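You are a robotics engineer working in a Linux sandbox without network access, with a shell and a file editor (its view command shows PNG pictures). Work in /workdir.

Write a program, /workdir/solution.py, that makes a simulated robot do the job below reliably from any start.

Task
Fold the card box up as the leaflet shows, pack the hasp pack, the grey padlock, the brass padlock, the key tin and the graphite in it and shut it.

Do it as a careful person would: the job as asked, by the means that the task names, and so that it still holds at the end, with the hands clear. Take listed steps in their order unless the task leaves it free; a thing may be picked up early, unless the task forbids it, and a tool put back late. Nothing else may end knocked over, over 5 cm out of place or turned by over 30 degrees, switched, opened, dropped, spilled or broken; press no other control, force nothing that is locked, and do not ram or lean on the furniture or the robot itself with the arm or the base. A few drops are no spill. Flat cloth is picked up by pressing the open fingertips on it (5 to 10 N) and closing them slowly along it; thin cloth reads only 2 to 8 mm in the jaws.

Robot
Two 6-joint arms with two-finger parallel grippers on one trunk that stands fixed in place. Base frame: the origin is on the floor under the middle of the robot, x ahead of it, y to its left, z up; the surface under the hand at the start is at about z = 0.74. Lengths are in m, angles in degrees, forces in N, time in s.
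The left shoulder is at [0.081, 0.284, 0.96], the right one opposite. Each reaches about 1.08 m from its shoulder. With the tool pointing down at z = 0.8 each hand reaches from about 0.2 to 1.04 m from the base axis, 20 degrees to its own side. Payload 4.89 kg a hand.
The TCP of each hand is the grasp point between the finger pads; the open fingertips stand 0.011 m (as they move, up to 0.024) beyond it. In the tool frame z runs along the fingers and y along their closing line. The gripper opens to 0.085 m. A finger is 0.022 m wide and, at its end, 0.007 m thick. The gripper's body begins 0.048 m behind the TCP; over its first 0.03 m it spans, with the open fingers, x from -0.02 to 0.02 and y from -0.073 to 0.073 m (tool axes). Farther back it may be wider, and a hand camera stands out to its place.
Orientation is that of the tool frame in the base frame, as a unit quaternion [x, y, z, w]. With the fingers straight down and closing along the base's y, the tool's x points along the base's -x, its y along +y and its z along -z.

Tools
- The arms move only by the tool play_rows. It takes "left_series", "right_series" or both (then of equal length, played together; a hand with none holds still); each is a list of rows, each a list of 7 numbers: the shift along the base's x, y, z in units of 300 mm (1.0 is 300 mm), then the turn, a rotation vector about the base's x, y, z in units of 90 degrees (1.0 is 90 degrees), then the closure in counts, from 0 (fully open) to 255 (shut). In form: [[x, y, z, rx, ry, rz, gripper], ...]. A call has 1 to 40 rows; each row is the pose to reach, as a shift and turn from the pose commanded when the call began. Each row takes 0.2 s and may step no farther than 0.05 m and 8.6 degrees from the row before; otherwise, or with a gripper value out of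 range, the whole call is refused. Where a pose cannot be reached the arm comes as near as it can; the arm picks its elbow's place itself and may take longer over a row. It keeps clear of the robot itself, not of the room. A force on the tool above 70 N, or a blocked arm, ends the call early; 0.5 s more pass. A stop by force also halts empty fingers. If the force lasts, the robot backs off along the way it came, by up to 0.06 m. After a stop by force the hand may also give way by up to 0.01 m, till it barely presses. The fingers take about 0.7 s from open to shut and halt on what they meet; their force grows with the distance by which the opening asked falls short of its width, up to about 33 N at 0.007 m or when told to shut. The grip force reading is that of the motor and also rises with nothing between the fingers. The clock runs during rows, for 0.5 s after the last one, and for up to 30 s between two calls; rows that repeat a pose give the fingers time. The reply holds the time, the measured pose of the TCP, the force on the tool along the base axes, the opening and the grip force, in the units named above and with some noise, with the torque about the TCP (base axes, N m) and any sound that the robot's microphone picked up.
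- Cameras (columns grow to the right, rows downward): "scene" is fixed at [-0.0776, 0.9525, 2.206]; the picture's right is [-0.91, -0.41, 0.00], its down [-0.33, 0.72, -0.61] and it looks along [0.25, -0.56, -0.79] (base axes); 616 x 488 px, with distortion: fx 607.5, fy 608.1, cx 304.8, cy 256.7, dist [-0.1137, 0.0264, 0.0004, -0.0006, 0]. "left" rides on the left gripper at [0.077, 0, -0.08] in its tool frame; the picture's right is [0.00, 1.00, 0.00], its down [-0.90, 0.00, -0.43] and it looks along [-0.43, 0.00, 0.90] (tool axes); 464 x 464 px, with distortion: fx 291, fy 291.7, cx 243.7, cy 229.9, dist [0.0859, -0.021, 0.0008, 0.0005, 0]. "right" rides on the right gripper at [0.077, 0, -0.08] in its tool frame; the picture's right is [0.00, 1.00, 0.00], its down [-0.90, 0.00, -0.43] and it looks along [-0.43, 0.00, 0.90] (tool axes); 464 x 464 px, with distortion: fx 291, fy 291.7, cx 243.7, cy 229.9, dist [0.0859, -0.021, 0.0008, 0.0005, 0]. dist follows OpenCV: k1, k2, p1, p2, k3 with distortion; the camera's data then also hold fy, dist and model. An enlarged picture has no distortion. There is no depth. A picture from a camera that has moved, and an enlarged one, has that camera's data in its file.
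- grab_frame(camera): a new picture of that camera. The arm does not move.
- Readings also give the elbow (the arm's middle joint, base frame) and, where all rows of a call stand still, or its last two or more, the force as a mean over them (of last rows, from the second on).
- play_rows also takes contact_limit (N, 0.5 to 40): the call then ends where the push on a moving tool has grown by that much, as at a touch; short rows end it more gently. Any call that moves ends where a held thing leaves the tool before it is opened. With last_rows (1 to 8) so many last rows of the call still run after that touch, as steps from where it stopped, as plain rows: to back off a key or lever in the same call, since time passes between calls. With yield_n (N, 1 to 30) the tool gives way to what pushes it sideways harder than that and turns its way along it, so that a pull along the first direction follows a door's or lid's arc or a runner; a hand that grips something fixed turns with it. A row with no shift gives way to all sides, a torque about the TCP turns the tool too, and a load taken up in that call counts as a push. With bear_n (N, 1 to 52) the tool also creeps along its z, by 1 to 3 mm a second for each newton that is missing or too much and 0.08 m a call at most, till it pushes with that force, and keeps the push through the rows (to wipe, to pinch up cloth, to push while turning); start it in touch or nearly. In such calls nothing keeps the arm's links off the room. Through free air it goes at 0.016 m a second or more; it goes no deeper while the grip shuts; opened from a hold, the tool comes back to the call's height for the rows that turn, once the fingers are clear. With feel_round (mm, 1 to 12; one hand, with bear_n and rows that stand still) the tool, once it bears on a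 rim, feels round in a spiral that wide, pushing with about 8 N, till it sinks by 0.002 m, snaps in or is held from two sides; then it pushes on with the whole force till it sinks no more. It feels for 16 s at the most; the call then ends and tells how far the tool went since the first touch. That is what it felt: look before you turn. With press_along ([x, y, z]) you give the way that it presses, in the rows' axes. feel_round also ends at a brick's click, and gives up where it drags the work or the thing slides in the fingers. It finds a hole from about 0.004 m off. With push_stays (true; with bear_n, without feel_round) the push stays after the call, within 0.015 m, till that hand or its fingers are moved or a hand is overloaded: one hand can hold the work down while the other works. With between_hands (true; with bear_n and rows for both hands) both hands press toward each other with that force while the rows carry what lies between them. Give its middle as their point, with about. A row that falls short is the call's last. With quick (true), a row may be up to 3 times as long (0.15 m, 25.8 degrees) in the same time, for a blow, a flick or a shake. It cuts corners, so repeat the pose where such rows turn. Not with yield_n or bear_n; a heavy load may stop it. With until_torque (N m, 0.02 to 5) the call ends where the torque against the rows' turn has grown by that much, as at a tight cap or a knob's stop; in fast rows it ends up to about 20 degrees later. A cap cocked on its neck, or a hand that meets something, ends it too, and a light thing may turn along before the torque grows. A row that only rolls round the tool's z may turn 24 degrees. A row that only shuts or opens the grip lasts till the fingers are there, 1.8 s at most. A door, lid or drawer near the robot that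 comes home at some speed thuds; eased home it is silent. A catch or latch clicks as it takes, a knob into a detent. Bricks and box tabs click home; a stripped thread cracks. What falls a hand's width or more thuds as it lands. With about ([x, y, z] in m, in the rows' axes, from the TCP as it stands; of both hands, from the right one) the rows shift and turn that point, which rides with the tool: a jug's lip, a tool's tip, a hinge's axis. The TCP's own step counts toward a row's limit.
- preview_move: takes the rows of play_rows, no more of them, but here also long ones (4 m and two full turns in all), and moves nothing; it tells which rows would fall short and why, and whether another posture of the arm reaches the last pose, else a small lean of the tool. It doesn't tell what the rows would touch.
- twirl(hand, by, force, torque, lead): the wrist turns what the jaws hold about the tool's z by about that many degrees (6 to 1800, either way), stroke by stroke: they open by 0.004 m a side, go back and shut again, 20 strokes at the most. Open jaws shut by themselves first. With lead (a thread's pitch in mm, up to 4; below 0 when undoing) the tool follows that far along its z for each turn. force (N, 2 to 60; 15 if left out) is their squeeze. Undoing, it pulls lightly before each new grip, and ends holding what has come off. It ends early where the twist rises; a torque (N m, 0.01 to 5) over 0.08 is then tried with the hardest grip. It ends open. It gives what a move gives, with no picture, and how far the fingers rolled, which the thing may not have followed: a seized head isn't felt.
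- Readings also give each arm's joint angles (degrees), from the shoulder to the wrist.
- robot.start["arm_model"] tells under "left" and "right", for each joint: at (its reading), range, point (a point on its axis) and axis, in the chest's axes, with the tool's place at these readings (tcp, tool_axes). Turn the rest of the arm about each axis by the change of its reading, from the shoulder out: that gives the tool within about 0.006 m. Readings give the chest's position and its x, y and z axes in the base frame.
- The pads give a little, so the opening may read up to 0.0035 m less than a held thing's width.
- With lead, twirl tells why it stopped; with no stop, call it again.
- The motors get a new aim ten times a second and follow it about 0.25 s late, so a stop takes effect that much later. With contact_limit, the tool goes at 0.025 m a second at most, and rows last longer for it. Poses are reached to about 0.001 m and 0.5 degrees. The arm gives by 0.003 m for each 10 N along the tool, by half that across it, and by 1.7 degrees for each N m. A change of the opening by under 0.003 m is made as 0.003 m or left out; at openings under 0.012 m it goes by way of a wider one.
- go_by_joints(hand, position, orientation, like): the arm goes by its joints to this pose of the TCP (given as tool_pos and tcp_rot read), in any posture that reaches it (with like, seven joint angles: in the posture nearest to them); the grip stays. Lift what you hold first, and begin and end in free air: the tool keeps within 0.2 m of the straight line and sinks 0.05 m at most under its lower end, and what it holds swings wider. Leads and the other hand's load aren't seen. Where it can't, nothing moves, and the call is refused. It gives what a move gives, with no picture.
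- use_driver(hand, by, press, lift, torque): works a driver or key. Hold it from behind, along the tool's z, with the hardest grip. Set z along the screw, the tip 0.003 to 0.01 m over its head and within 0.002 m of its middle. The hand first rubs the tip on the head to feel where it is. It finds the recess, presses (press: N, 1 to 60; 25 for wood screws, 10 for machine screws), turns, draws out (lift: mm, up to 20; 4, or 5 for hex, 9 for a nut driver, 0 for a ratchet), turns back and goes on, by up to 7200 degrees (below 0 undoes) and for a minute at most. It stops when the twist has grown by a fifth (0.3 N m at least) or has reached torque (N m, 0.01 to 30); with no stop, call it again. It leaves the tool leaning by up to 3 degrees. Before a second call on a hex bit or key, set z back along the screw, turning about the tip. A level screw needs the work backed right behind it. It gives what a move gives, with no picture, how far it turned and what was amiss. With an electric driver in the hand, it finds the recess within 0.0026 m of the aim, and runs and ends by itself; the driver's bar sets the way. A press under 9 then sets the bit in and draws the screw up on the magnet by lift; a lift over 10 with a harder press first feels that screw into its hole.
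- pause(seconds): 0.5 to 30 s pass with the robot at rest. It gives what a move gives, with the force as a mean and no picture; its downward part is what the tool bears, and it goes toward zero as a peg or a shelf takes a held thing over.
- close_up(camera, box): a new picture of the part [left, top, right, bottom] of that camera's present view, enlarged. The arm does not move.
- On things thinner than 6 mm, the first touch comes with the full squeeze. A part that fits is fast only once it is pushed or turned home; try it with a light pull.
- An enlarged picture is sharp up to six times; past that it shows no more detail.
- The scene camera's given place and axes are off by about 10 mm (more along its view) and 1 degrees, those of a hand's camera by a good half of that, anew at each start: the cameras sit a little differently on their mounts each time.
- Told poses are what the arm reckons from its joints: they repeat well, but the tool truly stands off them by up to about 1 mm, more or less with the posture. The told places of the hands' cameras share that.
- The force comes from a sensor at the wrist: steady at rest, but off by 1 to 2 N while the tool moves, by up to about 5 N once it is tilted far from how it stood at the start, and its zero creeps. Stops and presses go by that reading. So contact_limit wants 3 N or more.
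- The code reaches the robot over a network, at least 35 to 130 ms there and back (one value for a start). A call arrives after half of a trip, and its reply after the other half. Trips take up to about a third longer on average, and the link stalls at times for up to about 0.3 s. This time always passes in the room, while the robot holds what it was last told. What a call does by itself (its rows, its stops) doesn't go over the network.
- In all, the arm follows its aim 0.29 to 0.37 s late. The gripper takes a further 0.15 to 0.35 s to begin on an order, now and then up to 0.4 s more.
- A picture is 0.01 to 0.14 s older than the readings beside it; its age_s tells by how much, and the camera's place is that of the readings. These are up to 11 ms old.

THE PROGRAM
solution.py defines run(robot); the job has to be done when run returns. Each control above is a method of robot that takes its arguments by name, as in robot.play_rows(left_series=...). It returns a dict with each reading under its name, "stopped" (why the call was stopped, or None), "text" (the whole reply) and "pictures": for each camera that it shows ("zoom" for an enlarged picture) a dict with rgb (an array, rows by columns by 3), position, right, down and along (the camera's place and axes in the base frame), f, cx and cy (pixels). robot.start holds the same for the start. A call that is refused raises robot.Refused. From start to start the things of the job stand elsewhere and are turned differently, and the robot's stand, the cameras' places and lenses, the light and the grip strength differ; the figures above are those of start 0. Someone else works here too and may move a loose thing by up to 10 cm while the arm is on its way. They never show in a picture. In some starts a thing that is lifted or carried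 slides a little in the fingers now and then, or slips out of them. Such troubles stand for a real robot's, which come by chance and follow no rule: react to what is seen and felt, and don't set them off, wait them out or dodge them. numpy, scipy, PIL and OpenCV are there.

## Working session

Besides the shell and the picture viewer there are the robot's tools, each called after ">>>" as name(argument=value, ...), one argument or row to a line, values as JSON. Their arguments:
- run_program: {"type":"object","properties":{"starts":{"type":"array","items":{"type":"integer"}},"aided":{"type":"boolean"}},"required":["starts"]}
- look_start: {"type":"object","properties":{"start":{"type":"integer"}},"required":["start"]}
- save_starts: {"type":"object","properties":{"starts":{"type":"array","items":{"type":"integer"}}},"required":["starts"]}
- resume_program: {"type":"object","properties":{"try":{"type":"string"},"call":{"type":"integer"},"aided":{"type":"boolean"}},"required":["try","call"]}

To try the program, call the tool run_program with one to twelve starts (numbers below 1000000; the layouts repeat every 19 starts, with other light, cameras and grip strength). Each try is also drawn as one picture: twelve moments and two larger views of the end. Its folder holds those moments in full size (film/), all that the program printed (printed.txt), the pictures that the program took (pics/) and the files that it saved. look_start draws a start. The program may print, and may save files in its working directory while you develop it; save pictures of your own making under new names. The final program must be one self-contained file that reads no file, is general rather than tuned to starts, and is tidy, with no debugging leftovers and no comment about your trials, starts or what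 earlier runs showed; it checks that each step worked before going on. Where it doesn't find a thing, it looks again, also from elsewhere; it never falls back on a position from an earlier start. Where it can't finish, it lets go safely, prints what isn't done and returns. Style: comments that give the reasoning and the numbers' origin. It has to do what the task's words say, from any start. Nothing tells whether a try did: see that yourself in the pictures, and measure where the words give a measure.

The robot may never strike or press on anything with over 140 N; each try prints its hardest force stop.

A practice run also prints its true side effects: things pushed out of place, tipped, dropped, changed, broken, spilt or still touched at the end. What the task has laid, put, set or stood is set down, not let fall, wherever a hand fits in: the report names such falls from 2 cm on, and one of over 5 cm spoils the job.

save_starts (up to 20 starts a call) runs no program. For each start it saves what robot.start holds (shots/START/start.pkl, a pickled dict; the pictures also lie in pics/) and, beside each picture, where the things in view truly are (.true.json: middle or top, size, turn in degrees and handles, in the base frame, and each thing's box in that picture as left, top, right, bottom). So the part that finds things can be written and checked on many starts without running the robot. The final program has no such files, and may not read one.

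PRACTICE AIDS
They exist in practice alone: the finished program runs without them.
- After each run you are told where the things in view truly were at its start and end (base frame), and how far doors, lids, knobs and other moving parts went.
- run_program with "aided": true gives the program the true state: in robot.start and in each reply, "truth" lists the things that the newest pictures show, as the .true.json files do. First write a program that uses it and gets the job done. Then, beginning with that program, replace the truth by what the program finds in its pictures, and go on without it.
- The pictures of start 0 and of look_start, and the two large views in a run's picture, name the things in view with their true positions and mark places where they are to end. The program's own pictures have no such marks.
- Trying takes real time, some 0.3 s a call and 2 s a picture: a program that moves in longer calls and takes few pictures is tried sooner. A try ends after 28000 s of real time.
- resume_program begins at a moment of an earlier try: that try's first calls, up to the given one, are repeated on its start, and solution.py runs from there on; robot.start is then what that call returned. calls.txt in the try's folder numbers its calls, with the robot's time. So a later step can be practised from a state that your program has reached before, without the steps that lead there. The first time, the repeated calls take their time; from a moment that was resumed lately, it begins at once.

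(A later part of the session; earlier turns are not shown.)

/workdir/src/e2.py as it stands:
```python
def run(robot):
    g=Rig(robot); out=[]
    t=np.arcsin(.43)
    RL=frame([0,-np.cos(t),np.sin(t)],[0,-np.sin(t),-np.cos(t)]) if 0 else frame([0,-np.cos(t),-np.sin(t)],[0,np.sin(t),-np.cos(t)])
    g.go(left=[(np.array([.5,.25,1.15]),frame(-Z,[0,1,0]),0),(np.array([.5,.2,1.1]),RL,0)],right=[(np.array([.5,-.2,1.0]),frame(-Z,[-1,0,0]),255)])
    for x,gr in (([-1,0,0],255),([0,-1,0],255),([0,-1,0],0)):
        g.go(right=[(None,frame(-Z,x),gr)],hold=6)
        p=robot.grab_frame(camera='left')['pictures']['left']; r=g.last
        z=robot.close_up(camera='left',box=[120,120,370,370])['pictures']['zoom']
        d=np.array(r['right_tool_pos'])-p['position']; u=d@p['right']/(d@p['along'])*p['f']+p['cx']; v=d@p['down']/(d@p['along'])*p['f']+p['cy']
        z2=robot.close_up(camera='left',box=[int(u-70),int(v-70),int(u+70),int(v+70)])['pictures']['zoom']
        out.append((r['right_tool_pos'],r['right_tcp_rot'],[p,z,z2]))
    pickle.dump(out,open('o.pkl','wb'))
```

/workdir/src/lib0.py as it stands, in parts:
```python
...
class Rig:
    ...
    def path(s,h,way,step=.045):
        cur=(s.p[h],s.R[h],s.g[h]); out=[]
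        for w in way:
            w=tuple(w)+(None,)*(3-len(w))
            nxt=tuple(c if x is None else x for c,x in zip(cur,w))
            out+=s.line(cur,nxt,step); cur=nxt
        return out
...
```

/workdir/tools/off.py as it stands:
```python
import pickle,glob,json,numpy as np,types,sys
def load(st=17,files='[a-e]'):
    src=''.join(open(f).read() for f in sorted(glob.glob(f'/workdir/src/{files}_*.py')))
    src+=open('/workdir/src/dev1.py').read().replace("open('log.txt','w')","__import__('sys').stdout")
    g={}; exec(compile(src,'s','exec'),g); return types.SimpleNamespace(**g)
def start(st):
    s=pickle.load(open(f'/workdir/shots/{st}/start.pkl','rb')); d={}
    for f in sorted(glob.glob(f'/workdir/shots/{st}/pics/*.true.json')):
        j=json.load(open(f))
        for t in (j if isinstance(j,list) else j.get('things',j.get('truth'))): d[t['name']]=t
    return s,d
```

View /workdir/v/m.png

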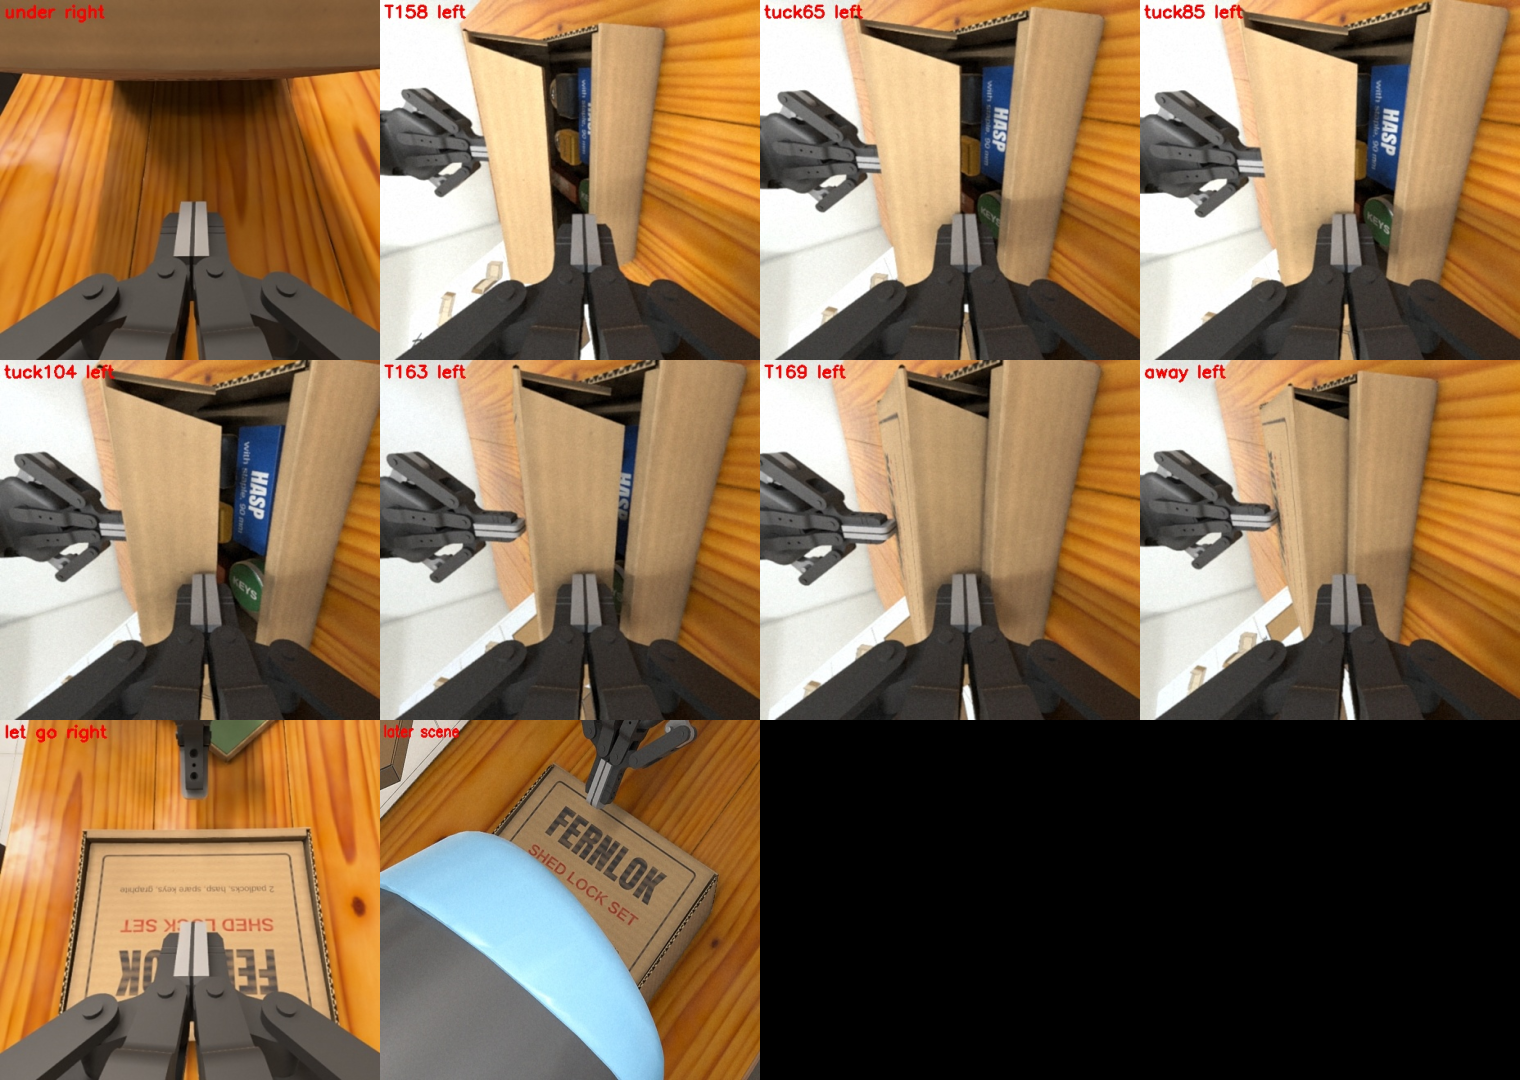

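```bash
cd /workdir && mkdir -p src/old && cp src/f_job.py src/old/f_job_039.py && cp src/b_rig.py src/old/ && mv src/dev0.py src/e1.py src/e2.py src/lib0.py src/old/ && python3 - <<'E'
import sys; sys.path.insert(0,'tools')
from off import *
for st in range(19):
    s,d=start(st)
    p=s['pictures']
    print(st,d['card box']['foot_top_z'],d['box leaflet']['size'],np.round(s['left_tool_pos'],2),np.round(s['right_tool_pos'],2),np.round(s['left_tcp_rot'],2),np.round(s['right_tcp_rot'],2),p['left']['rgb'].shape,round(p['left']['f']),round(p['right']['f']),s['chest position'], s['arm_model']['left']['point'][0])
print({k:v for k,v in p['left'].items() if k!='rgb'})
print(s['text'])
E
```

```text
0 [0.74, 0.743] [0.42, 0.193, 0.265] [0.6  0.37 1.  ] [ 0.55 -0.11  1.04] [0. 1. 0. 0.] [0. 1. 0. 0.] (464, 464, 3) 291 291 [0.0001, 0.0001, 0.96] [0.06, 0.42, 0.0]
1 [0.74, 0.743] [0.42, 0.193, 0.265] [0.64 0.3  1.02] [ 0.63 -0.26  1.07] [0. 1. 0. 0.] [0. 1. 0. 0.] (464, 464, 3) 291 291 [-0.0002, 0.0001, 0.9601] [0.06, 0.42, 0.0]
2 [0.74, 0.743] [0.42, 0.193, 0.265] [0.65 0.39 0.98] [ 0.59 -0.13  1.08] [0. 1. 0. 0.] [0. 1. 0. 0.] (464, 464, 3) 291 291 [-0.0, -0.0, 0.9599] [0.06, 0.42, 0.0]
3 [0.74, 0.743] [0.42, 0.193, 0.265] [0.54 0.4  0.99] [ 0.6  -0.18  1.01] [-0.  1.  0.  0.] [0. 1. 0. 0.] (464, 464, 3) 291 291 [-0.0001, 0.0, 0.96] [0.06, 0.42, 0.0]
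4 [0.74, 0.743] [0.42, 0.193, 0.265] [0.56 0.24 1.05] [ 0.64 -0.33  1.  ] [0. 1. 0. 0.] [-0.  1. -0.  0.] (464, 464, 3) 291 291 [0.0001, 0.0002, 0.96] [0.06, 0.42, 0.0]
5 [0.74, 0.743] [0.42, 0.193, 0.265] [0.62 0.26 1.01] [ 0.66 -0.27  1.08] [0. 1. 0. 0.] [0. 1. 0. 0.] (464, 464, 3) 291 291 [0.0, 0.0001, 0.9599] [0.06, 0.42, 0.0]
6 [0.74, 0.743] [0.42, 0.193, 0.265] [0.53 0.17 0.99] [ 0.62 -0.33  1.01] [0. 1. 0. 0.] [0. 1. 0. 0.] (464, 464, 3) 291 291 [-0.0001, -0.0001, 0.9602] [0.06, 0.42, 0.0]
7 [0.74, 0.743] [0.42, 0.193, 0.265] [0.56 0.36 1.04] [ 0.54 -0.16  1.03] [0. 1. 0. 0.] [0. 1. 0. 0.] (464, 464, 3) 291 291 [-0.0001, -0.0, 0.96] [0.06, 0.42, 0.0]
8 [0.74, 0.743] [0.42, 0.193, 0.265] [0.65 0.26 1.07] [ 0.64 -0.28  1.  ] [0. 1. 0. 0.] [ 0.  1. -0.  0.] (464, 464, 3) 291 291 [-0.0001, 0.0001, 0.96] [0.06, 0.42, 0.0]
9 [0.74, 0.743] [0.42, 0.193, 0.265] [0.55 0.32 1.02] [ 0.71 -0.27  1.  ] [-0.  1. -0.  0.] [0. 1. 0. 0.] (464, 464, 3) 291 291 [0.0001, 0.0, 0.9599] [0.06, 0.42, 0.0]
10 [0.74, 0.743] [0.42, 0.193, 0.265] [0.68 0.41 0.97] [ 0.55 -0.22  1.07] [0. 1. 0. 0.] [0. 1. 0. 0.] (464, 464, 3) 291 291 [0.0, 0.0001, 0.96] [0.06, 0.42, 0.0]
11 [0.74, 0.743] [0.42, 0.193, 0.265] [0.55 0.33 1.01] [ 0.58 -0.18  1.01] [0. 1. 0. 0.] [0. 1. 0. 0.] (464, 464, 3) 291 291 [-0.0001, 0.0, 0.9601] [0.06, 0.42, 0.0]
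12 [0.74, 0.743] [0.42, 0.193, 0.265] [0.61 0.27 1.02] [ 0.64 -0.15  1.03] [-0.  1.  0.  0.] [0. 1. 0. 0.] (464, 464, 3) 291 291 [0.0, -0.0001, 0.9601] [0.06, 0.42, 0.0]
13 [0.74, 0.743] [0.42, 0.193, 0.265] [0.49 0.39 1.06] [ 0.55 -0.1   1.08] [0. 1. 0. 0.] [0. 1. 0. 0.] (464, 464, 3) 291 291 [0.0002, 0.0001, 0.96] [0.06, 0.42, 0.0]
14 [0.74, 0.743] [0.42, 0.193, 0.265] [0.6  0.47 1.03] [ 0.63 -0.18  0.98] [0. 1. 0. 0.] [-0.  1.  0. -0.] (464, 464, 3) 291 291 [0.0001, 0.0001, 0.9601] [0.06, 0.42, 0.0]
15 [0.74, 0.743] [0.42, 0.193, 0.265] [0.59 0.28 1.07] [ 0.69 -0.24  0.98] [0. 1. 0. 0.] [ 0.  1.  0. -0.] (464, 464, 3) 291 291 [0.0, -0.0001, 0.9601] [0.06, 0.42, 0.0]
16 [0.74, 0.743] [0.42, 0.193, 0.265] [0.64 0.27 1.06] [ 0.57 -0.29  1.01] [0. 1. 0. 0.] [0. 1. 0. 0.] (464, 464, 3) 291 291 [-0.0, 0.0, 0.96] [0.06, 0.42, 0.0]
17 [0.74, 0.743] [0.42, 0.193, 0.265] [0.54 0.25 1.06] [ 0.68 -0.16  0.98] [-0.  1.  0.  0.] [-0.  1.  0.  0.] (464, 464, 3) 291 291 [0.0001, 0.0002, 0.9602] [0.06, 0.42, 0.0]
18 [0.74, 0.743] [0.42, 0.193, 0.265] [0.63 0.22 1.01] [ 0.7  -0.34  1.  ] [ 0.  1. -0.  0.] [-0.  1.  0.  0.] (464, 464, 3) 291 291 [-0.0, 0.0001, 0.96] [0.06, 0.42, 0.0]
{'position': array([0.5493, 0.2227, 1.0951]), 'right': array([ 0.0019,  1.    , -0.0019]), 'down': array([ 0.902 , -0.001 ,  0.4317]), 'along': array([ 0.4317, -0.0025, -0.902 ]), 'f': 291.0, 'cx': 243.7, 'cy': 229.9, 'fy': 291.7, 'dist': array([ 0.0859, -0.021 ,  0.0008,  0.0005,  0.    ]), 'model': 'radial', 'age_s': 0.034}
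clock: 0.0
left_tool_pos: [0.626, 0.2228, 1.0146]
left_tcp_rot: [0.001, 1.0, -0.001, 0.001]
left_contact_force: [0.0, 0.0, 0.0]
left_moment: [0.0, 0.0, 0.0]
left_finger_gap: 0.0851
left_gripper_force: 0.1
left_joint angles: [6.3, 14.8, 0.0, 92.1, 107.1, 89.9, 6.2]
left_elbow: [0.1668, 0.401, 1.371]
right_tool_pos: [0.696, -0.3362, 1.0]
right_tcp_rot: [-0.001, 1.0, 0.0, 0.0]
right_contact_force: [0.0, 0.0, 0.0]
right_moment: [0.0, 0.0, 0.0]
right_finger_gap: 0.0851
right_gripper_force: 0.0
right_joint angles: [-4.6, 21.0, 0.0, 86.0, 107.0, 90.0, -4.6]
right_elbow: [0.2131, -0.4252, 1.357]
chest position: [-0.0, 0.0001, 0.96]
chest axes: [[1.0, 0.0004, 0.0], [-0.0004, 1.0, 0.0], [0.0, 0.0, 1.0]]
```

```bash
cd /workdir && ls -la . src tools
```

```text
.:
total 80
drwxr-xr-x  9 agent agent  4096 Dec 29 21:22 .
drwxr-xr-x 22 root  root   4096 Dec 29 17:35 ..
drwxr-xr-x  2 agent agent  4096 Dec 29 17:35 pics
drwxr-xr-x 40 agent agent  4096 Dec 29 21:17 runs
drwxr-xr-x 21 agent agent  4096 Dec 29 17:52 shots
-rw-r--r--  1 agent agent 32941 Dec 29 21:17 solution.py
drwxr-xr-x  3 agent agent  4096 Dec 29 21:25 src
drwxr-xr-x  3 agent agent  4096 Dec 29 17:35 start0
drwxr-xr-x  2 agent agent  4096 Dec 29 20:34 tools
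drwxr-xr-x  2 agent agent  4096 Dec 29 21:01 v

src:
total 56
drwxr-xr-x 3 agent agent  4096 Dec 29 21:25 .
drwxr-xr-x 9 agent agent  4096 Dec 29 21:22 ..
-rw-r--r-- 1 agent agent  4353 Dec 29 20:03 a_kin.py
-rw-r--r-- 1 agent agent  7359 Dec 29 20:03 b_rig.py
-rw-r--r-- 1 agent agent  2846 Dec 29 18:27 dev1.py
-rw-r--r-- 1 agent agent 16795 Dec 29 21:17 f_job.py
-rw-r--r-- 1 agent agent   146 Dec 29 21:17 m.py
drwxr-xr-x 2 agent agent  4096 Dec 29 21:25 old

tools:
total 32
drwxr-xr-x 2 agent agent 4096 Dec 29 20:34 .
drwxr-xr-x 9 agent agent 4096 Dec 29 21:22 ..
-rw-r--r-- 1 agent agent  393 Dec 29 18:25 build.py
-rw-r--r-- 1 agent agent  956 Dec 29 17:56 cam.py
-rw-r--r-- 1 agent agent  690 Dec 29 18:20 grip.py
-rw-r--r-- 1 agent agent  592 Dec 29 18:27 last.py
-rw-r--r-- 1 agent agent 2013 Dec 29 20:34 lay.py
-rw-r--r-- 1 agent agent  642 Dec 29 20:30 off.py
```

```bash
cd /workdir && cat src/a_kin.py src/b_rig.py
```

```text
import re

import numpy as np
import cv2
from scipy.spatial.transform import Rotation

HANDS = ("left", "right")
UP = np.array([0.0, 0.0, 1.0])


class Trouble(Exception):
    """A step did not work out and cannot be mended."""


def unit(v):
    v = np.asarray(v, float)
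    return v / np.linalg.norm(v)


def turn(rotvec):
    return cv2.Rodrigues(np.asarray(rotvec, float))[0]


def rotvec(matrix):
    return Rotation.from_matrix(matrix).as_rotvec()


def axes(fingers, camera):
    """Tool axes (columns) with z along `fingers` and the hand camera on the side `camera`."""
    z = unit(fingers)
    x = unit(camera - z * np.dot(camera, z))
    return np.column_stack([x, np.cross(z, x), z])


def tip_reach(gap):
    """How far the fingertips stand beyond the TCP: they swing on a 57.5 mm link,
    from the stated 11 mm when open to 24 mm when shut."""
    return np.sqrt(57.5 ** 2 - (gap / 2 - 5.5) ** 2) - 33.0


def chain(a, b, radius, count):
    return np.column_stack([np.linspace(a, b, count), np.full(count, radius)])


def gripper_balls(gap):
    """Balls (x, y, z, radius; tool frame) that cover the gripper, its camera and its cable box."""
    tip, share = tip_reach(gap), gap / 85
    parts = [chain((0, 0, -190), (0, 0, -85), 42, 5), chain((45, 0, -115), (80, 0, -101), 25, 3),
             chain((-40, 0, -103), (-40, 0, -103), 27, 1)]
    for side in (-1, 1):
        knuckle = (0, side * (gap / 2 + 21), tip - 51)
        parts += [chain((0, side * (gap / 2 + 3), tip - 10), (0, side * (gap / 2 + 3), tip - 40), 11, 3),
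                  chain(knuckle, (0, side * (53 + 8 * share), -64 - 24 * share), 14, 4),
                  chain((0, side * (gap / 2 + 6), tip - 52), (0, side * 13, -78), 19, 3)]
    return np.vstack(parts)


class Arm:
    """Kinematics of one arm, from the model that the robot tells at the start."""
    USED = [0, 1, 3, 4, 5, 6]

    def __init__(self, model, chest):
        self.zero = np.radians(model["at"])[self.USED]
        self.range = np.radians(model["range"])[self.USED]
        self.points = np.array(model["point"])[self.USED] * 1000 + chest
        self.axes = np.array([unit(a) for a in np.array(model["axis"])[self.USED]])
        self.tcp = np.array(model["tcp"]) * 1000 + chest
        self.tool = Rotation.from_matrix(np.array(model["tool_axes"]).T).as_matrix()

    def forward(self, q):
        R, t, points, dirs = np.eye(3), np.zeros(3), [], []
        for point, axis, change in zip(self.points, self.axes, q - self.zero):
            points.append(R @ point + t)
            dirs.append(R @ axis)
            R = R @ turn(axis * change)
            t = points[-1] - R @ point
        return R @ self.tcp + t, R @ self.tool, np.array(points), np.array(dirs)

    def solve(self, p, R, q):
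        """Joint angles next to q that give the pose, or None."""
        for _ in range(40):
            at, tool, points, dirs = self.forward(q)
            error = np.r_[(p - at) / 300, cv2.Rodrigues(R @ tool.T)[0].ravel()]
            if np.abs(error).max() < 1e-3:
                return q
            J = np.hstack([np.cross(dirs, at - points) / 300, dirs]).T
            step = np.linalg.solve(J.T @ J + 1e-4 * np.eye(6), J.T @ error)
            q = q + step * min(1, 0.4 / np.abs(step).max())
        return None

    def within(self, q, margin=np.radians(3)):
        return bool(np.all(q > self.range[:, 0] + margin) and np.all(q < self.range[:, 1] - margin))

    def balls(self, q, gap):
        """Balls (x, y, z, radius; base frame) that cover the arm and its gripper."""
        at, tool, (_, shoulder, elbow, wrist1, wrist2, _), dirs = self.forward(q)
        inward = unit(wrist2 - wrist1)
        upper = elbow + inward * np.dot(shoulder - elbow, inward)
        wrist3 = at - tool[:, 2] * 242
        hand = gripper_balls(gap)
        hand[:, :3] = hand[:, :3] @ tool.T + at
        return np.vstack([chain(shoulder, upper, 60, 8), chain(upper, elbow, 62, 3), chain(elbow, wrist1, 42, 12),
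                          chain(wrist1 - inward * 20, wrist2, 42, 5),
                          chain(wrist2 + unit(wrist2 - wrist3) * 25, wrist3, 42, 5),
                          chain(wrist3 - tool[:, 2] * 28, wrist3 + tool[:, 2] * 30, 42, 3), hand])


def ball_gap(a, b):
    return (np.linalg.norm(a[:, None, :3] - b[None, :, :3], axis=2) - a[:, None, 3] - b[None, :, 3]).min()


class Pose:
    """TCP position (mm, base frame), tool axes and jaw opening (mm)."""

    def __init__(self, p, R, gap):
        self.p, self.R, self.gap = np.asarray(p, float), R, gap

    @property
    def tip(self):
        return self.p + self.R[:, 2] * tip_reach(self.gap)

    def moved(self, shift=(0, 0, 0), gap=None):
        return Pose(self.p + shift, self.R, self.gap if gap is None else gap)


class Rig:
    """Both arms, driven by absolute poses instead of rows."""
    ROW_TURN = np.radians(8.3)      # just under the 8.6 degrees that a row may turn

    def __init__(self, robot):
        self.robot, self.reply = robot, robot.start
        chest = np.array(robot.start["chest position"]) * 1000
        self.arms = {h: Arm(MODEL(robot)[h], chest) for h in HANDS}
        self.aim = {h: self.measured(h) for h in HANDS}
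        self.obstacles = []

    def measured(self, hand):
        return Pose(np.array(self.reply[hand + "_tool_pos"]) * 1000,
                    Rotation.from_quat(self.reply[hand + "_tcp_rot"]).as_matrix(), min(self.opening(hand), 85))

    def opening(self, hand):
        return self.reply[hand + "_finger_gap"] * 1000

    def force(self, hand):
        return np.array(self.reply.get(hand + "_mean force", self.reply[hand + "_contact_force"]), float)

    def joints(self, hand):
        return np.radians(self.reply[hand + "_joint angles"])[Arm.USED]

    def settle(self, hand):
        """Take the measured pose as the aim, after the robot has chosen the aim itself."""
        self.aim[hand] = self.measured(hand).moved(gap=self.aim[hand].gap)

    def line(self, hand, a, b, q, step):
        """Rows from pose a to pose b and their joint angles. The wrist rolls whichever way round
        its last joint allows."""
        arm = self.arms[hand]
        across = np.cross(a.R[:, 2], b.R[:, 2])
        swing = across / max(np.linalg.norm(across), 1e-9) * np.arccos(np.clip(a.R[:, 2] @ b.R[:, 2], -1, 1))
        short = rotvec((turn(swing) @ a.R).T @ b.R)[2]
        for roll in (short, short - np.copysign(2 * np.pi, short)):
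            count = max(np.linalg.norm(b.p - a.p) / step, np.hypot(np.linalg.norm(swing), roll) / self.ROW_TURN)
            count = max(1, int(np.ceil(count - 1e-6)))
            poses, angles, now = [], [], q
            for t in np.arange(1, count + 1) / count:
                pose = Pose(a.p + (b.p - a.p) * t, turn(swing * t) @ a.R @ turn(UP * roll * t),
                            a.gap + (b.gap - a.gap) * t)
                now = arm.solve(pose.p, pose.R, now)
                if now is None or not arm.within(now):
                    break
                poses.append(pose)
                angles.append(now)
            else:
                return poses, angles
        raise Trouble(f"the {hand} arm cannot reach {np.round(b.p)}")

    def plan(self, ways, step, state):
        """Rows (pose and joint angles) for the hands in `ways`, from `state`; all equally many."""
        rows = {}
        for hand, way in ways.items():
            rows[hand] = [state[hand]]
            for goal in way:
                pose, q = rows[hand][-1]
                rows[hand] += zip(*self.line(hand, pose, goal, q, step))
        count = max(map(len, rows.values()))
        return {h: (r + r[-1:] * (count - len(r)))[1:] for h, r in rows.items()}

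    def state(self):
        return {h: (self.aim[h], self.joints(h)) for h in HANDS}

    def clearance(self, stages, step=45):
        """The least room (mm) between the arms, or an arm and an obstacle, if these moves were made in turn."""
        state, least = self.state(), np.inf
        for ways in stages:
            for row in zip(*[[(h, r) for r in rows] for h, rows in self.plan(ways, step, state).items()]):
                state.update(row)
                balls = {h: self.arms[h].balls(q, pose.gap) for h, (pose, q) in state.items()}
                least = min(least, ball_gap(*balls.values()),
                            *[room(balls[h]) for room in self.obstacles for h in ways])
        return least

    def move(self, ways, step=45, rest=0, carrying=False, **options):
        """Run each hand along its list of poses, `step` mm a row, then stand for `rest` rows.
        Gives the robot's reason if it stopped early."""
        room = self.clearance([ways], step)
        if room < 15:
            log("   !! room", round(room))
        if room < 0:
            raise Trouble("there is no room for the arms")
        rows = {h: [pose for pose, _ in r + r[-1:] * rest] for h, r in self.plan(ways, step, self.state()).items()}
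        count = max(map(len, rows.values()))
        first = 0
        while first < count:
            last = min(first + 40, count)
            # A call ends before it has turned a hand by half a turn, where a rotation vector flips.
            while any(np.linalg.norm(rotvec(pose.R @ self.aim[h].R.T)) > 2.9
                      for h in rows for pose in rows[h][first:last]):
                last -= 1
            series = {h + "_series": [self.row(h, pose) for pose in rows[h][first:last]] for h in rows}
            self.reply = self.robot.play_rows(**series, **options)
            self.aim.update({h: rows[h][last - 1] for h in rows})
            stop = self.reply["stopped"]
            if stop:
                for h in rows:
                    self.settle(h)
                if carrying or "left the tool" not in stop:
                    return stop
                # Card that springs out of the fingers is no loss: go on with the row that was cut short.
                last = first + int(re.search(r"row (\d+)", stop).group(1)) - 1
                for h in rows:
                    rows[h].insert(last, rows[h][max(last - 1, 0)])
                count += 1
            first = last
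        return None

    def row(self, hand, pose):
        aim = self.aim[hand]
        return [*map(float, (pose.p - aim.p) / 300), *map(float, rotvec(pose.R @ aim.R.T) / (np.pi / 2)),
                int(round(np.clip(255 * (1 - pose.gap / 85), 0, 255)))]


class Frame:
    """The box's own frame: origin on the table under the middle of its floor, y toward the front wall
    and x toward the side that is farther from the robot. The blank is symmetric in x, so a blank that
    lies turned round simply gets a mirrored frame."""

    def __init__(self, x, y, heading, height, mirrored=None):
        self.origin = np.array([x, y, height], float)
        self.heading = heading
        front = np.array([np.cos(heading), np.sin(heading), 0])
        self.mirrored = bool(front[1] < 0) if mirrored is None else mirrored
        self.axes = np.array([np.cross(front, UP) * (-1 if self.mirrored else 1), front, UP])

    def point(self, p):
        return self.origin + np.asarray(p, float) @ self.axes

    def vector(self, v):
        return np.asarray(v, float) @ self.axes

    def local(self, p):
        return (np.asarray(p, float) - self.origin) @ self.axes.T

    def pose(self, tip, camera, lean=(0, 0), gap=0):
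        """The pose with the middle of the fingertips at `tip`, the hand leaning toward x and y by
        `lean` (degrees) and its camera on the side `camera`."""
        fingers = -self.vector([*np.tan(np.radians(lean)), 1])
        R = axes(fingers, self.vector([*camera, 0]))
        return Pose(self.point(tip) - R[:, 2] * tip_reach(gap), R, gap)
```

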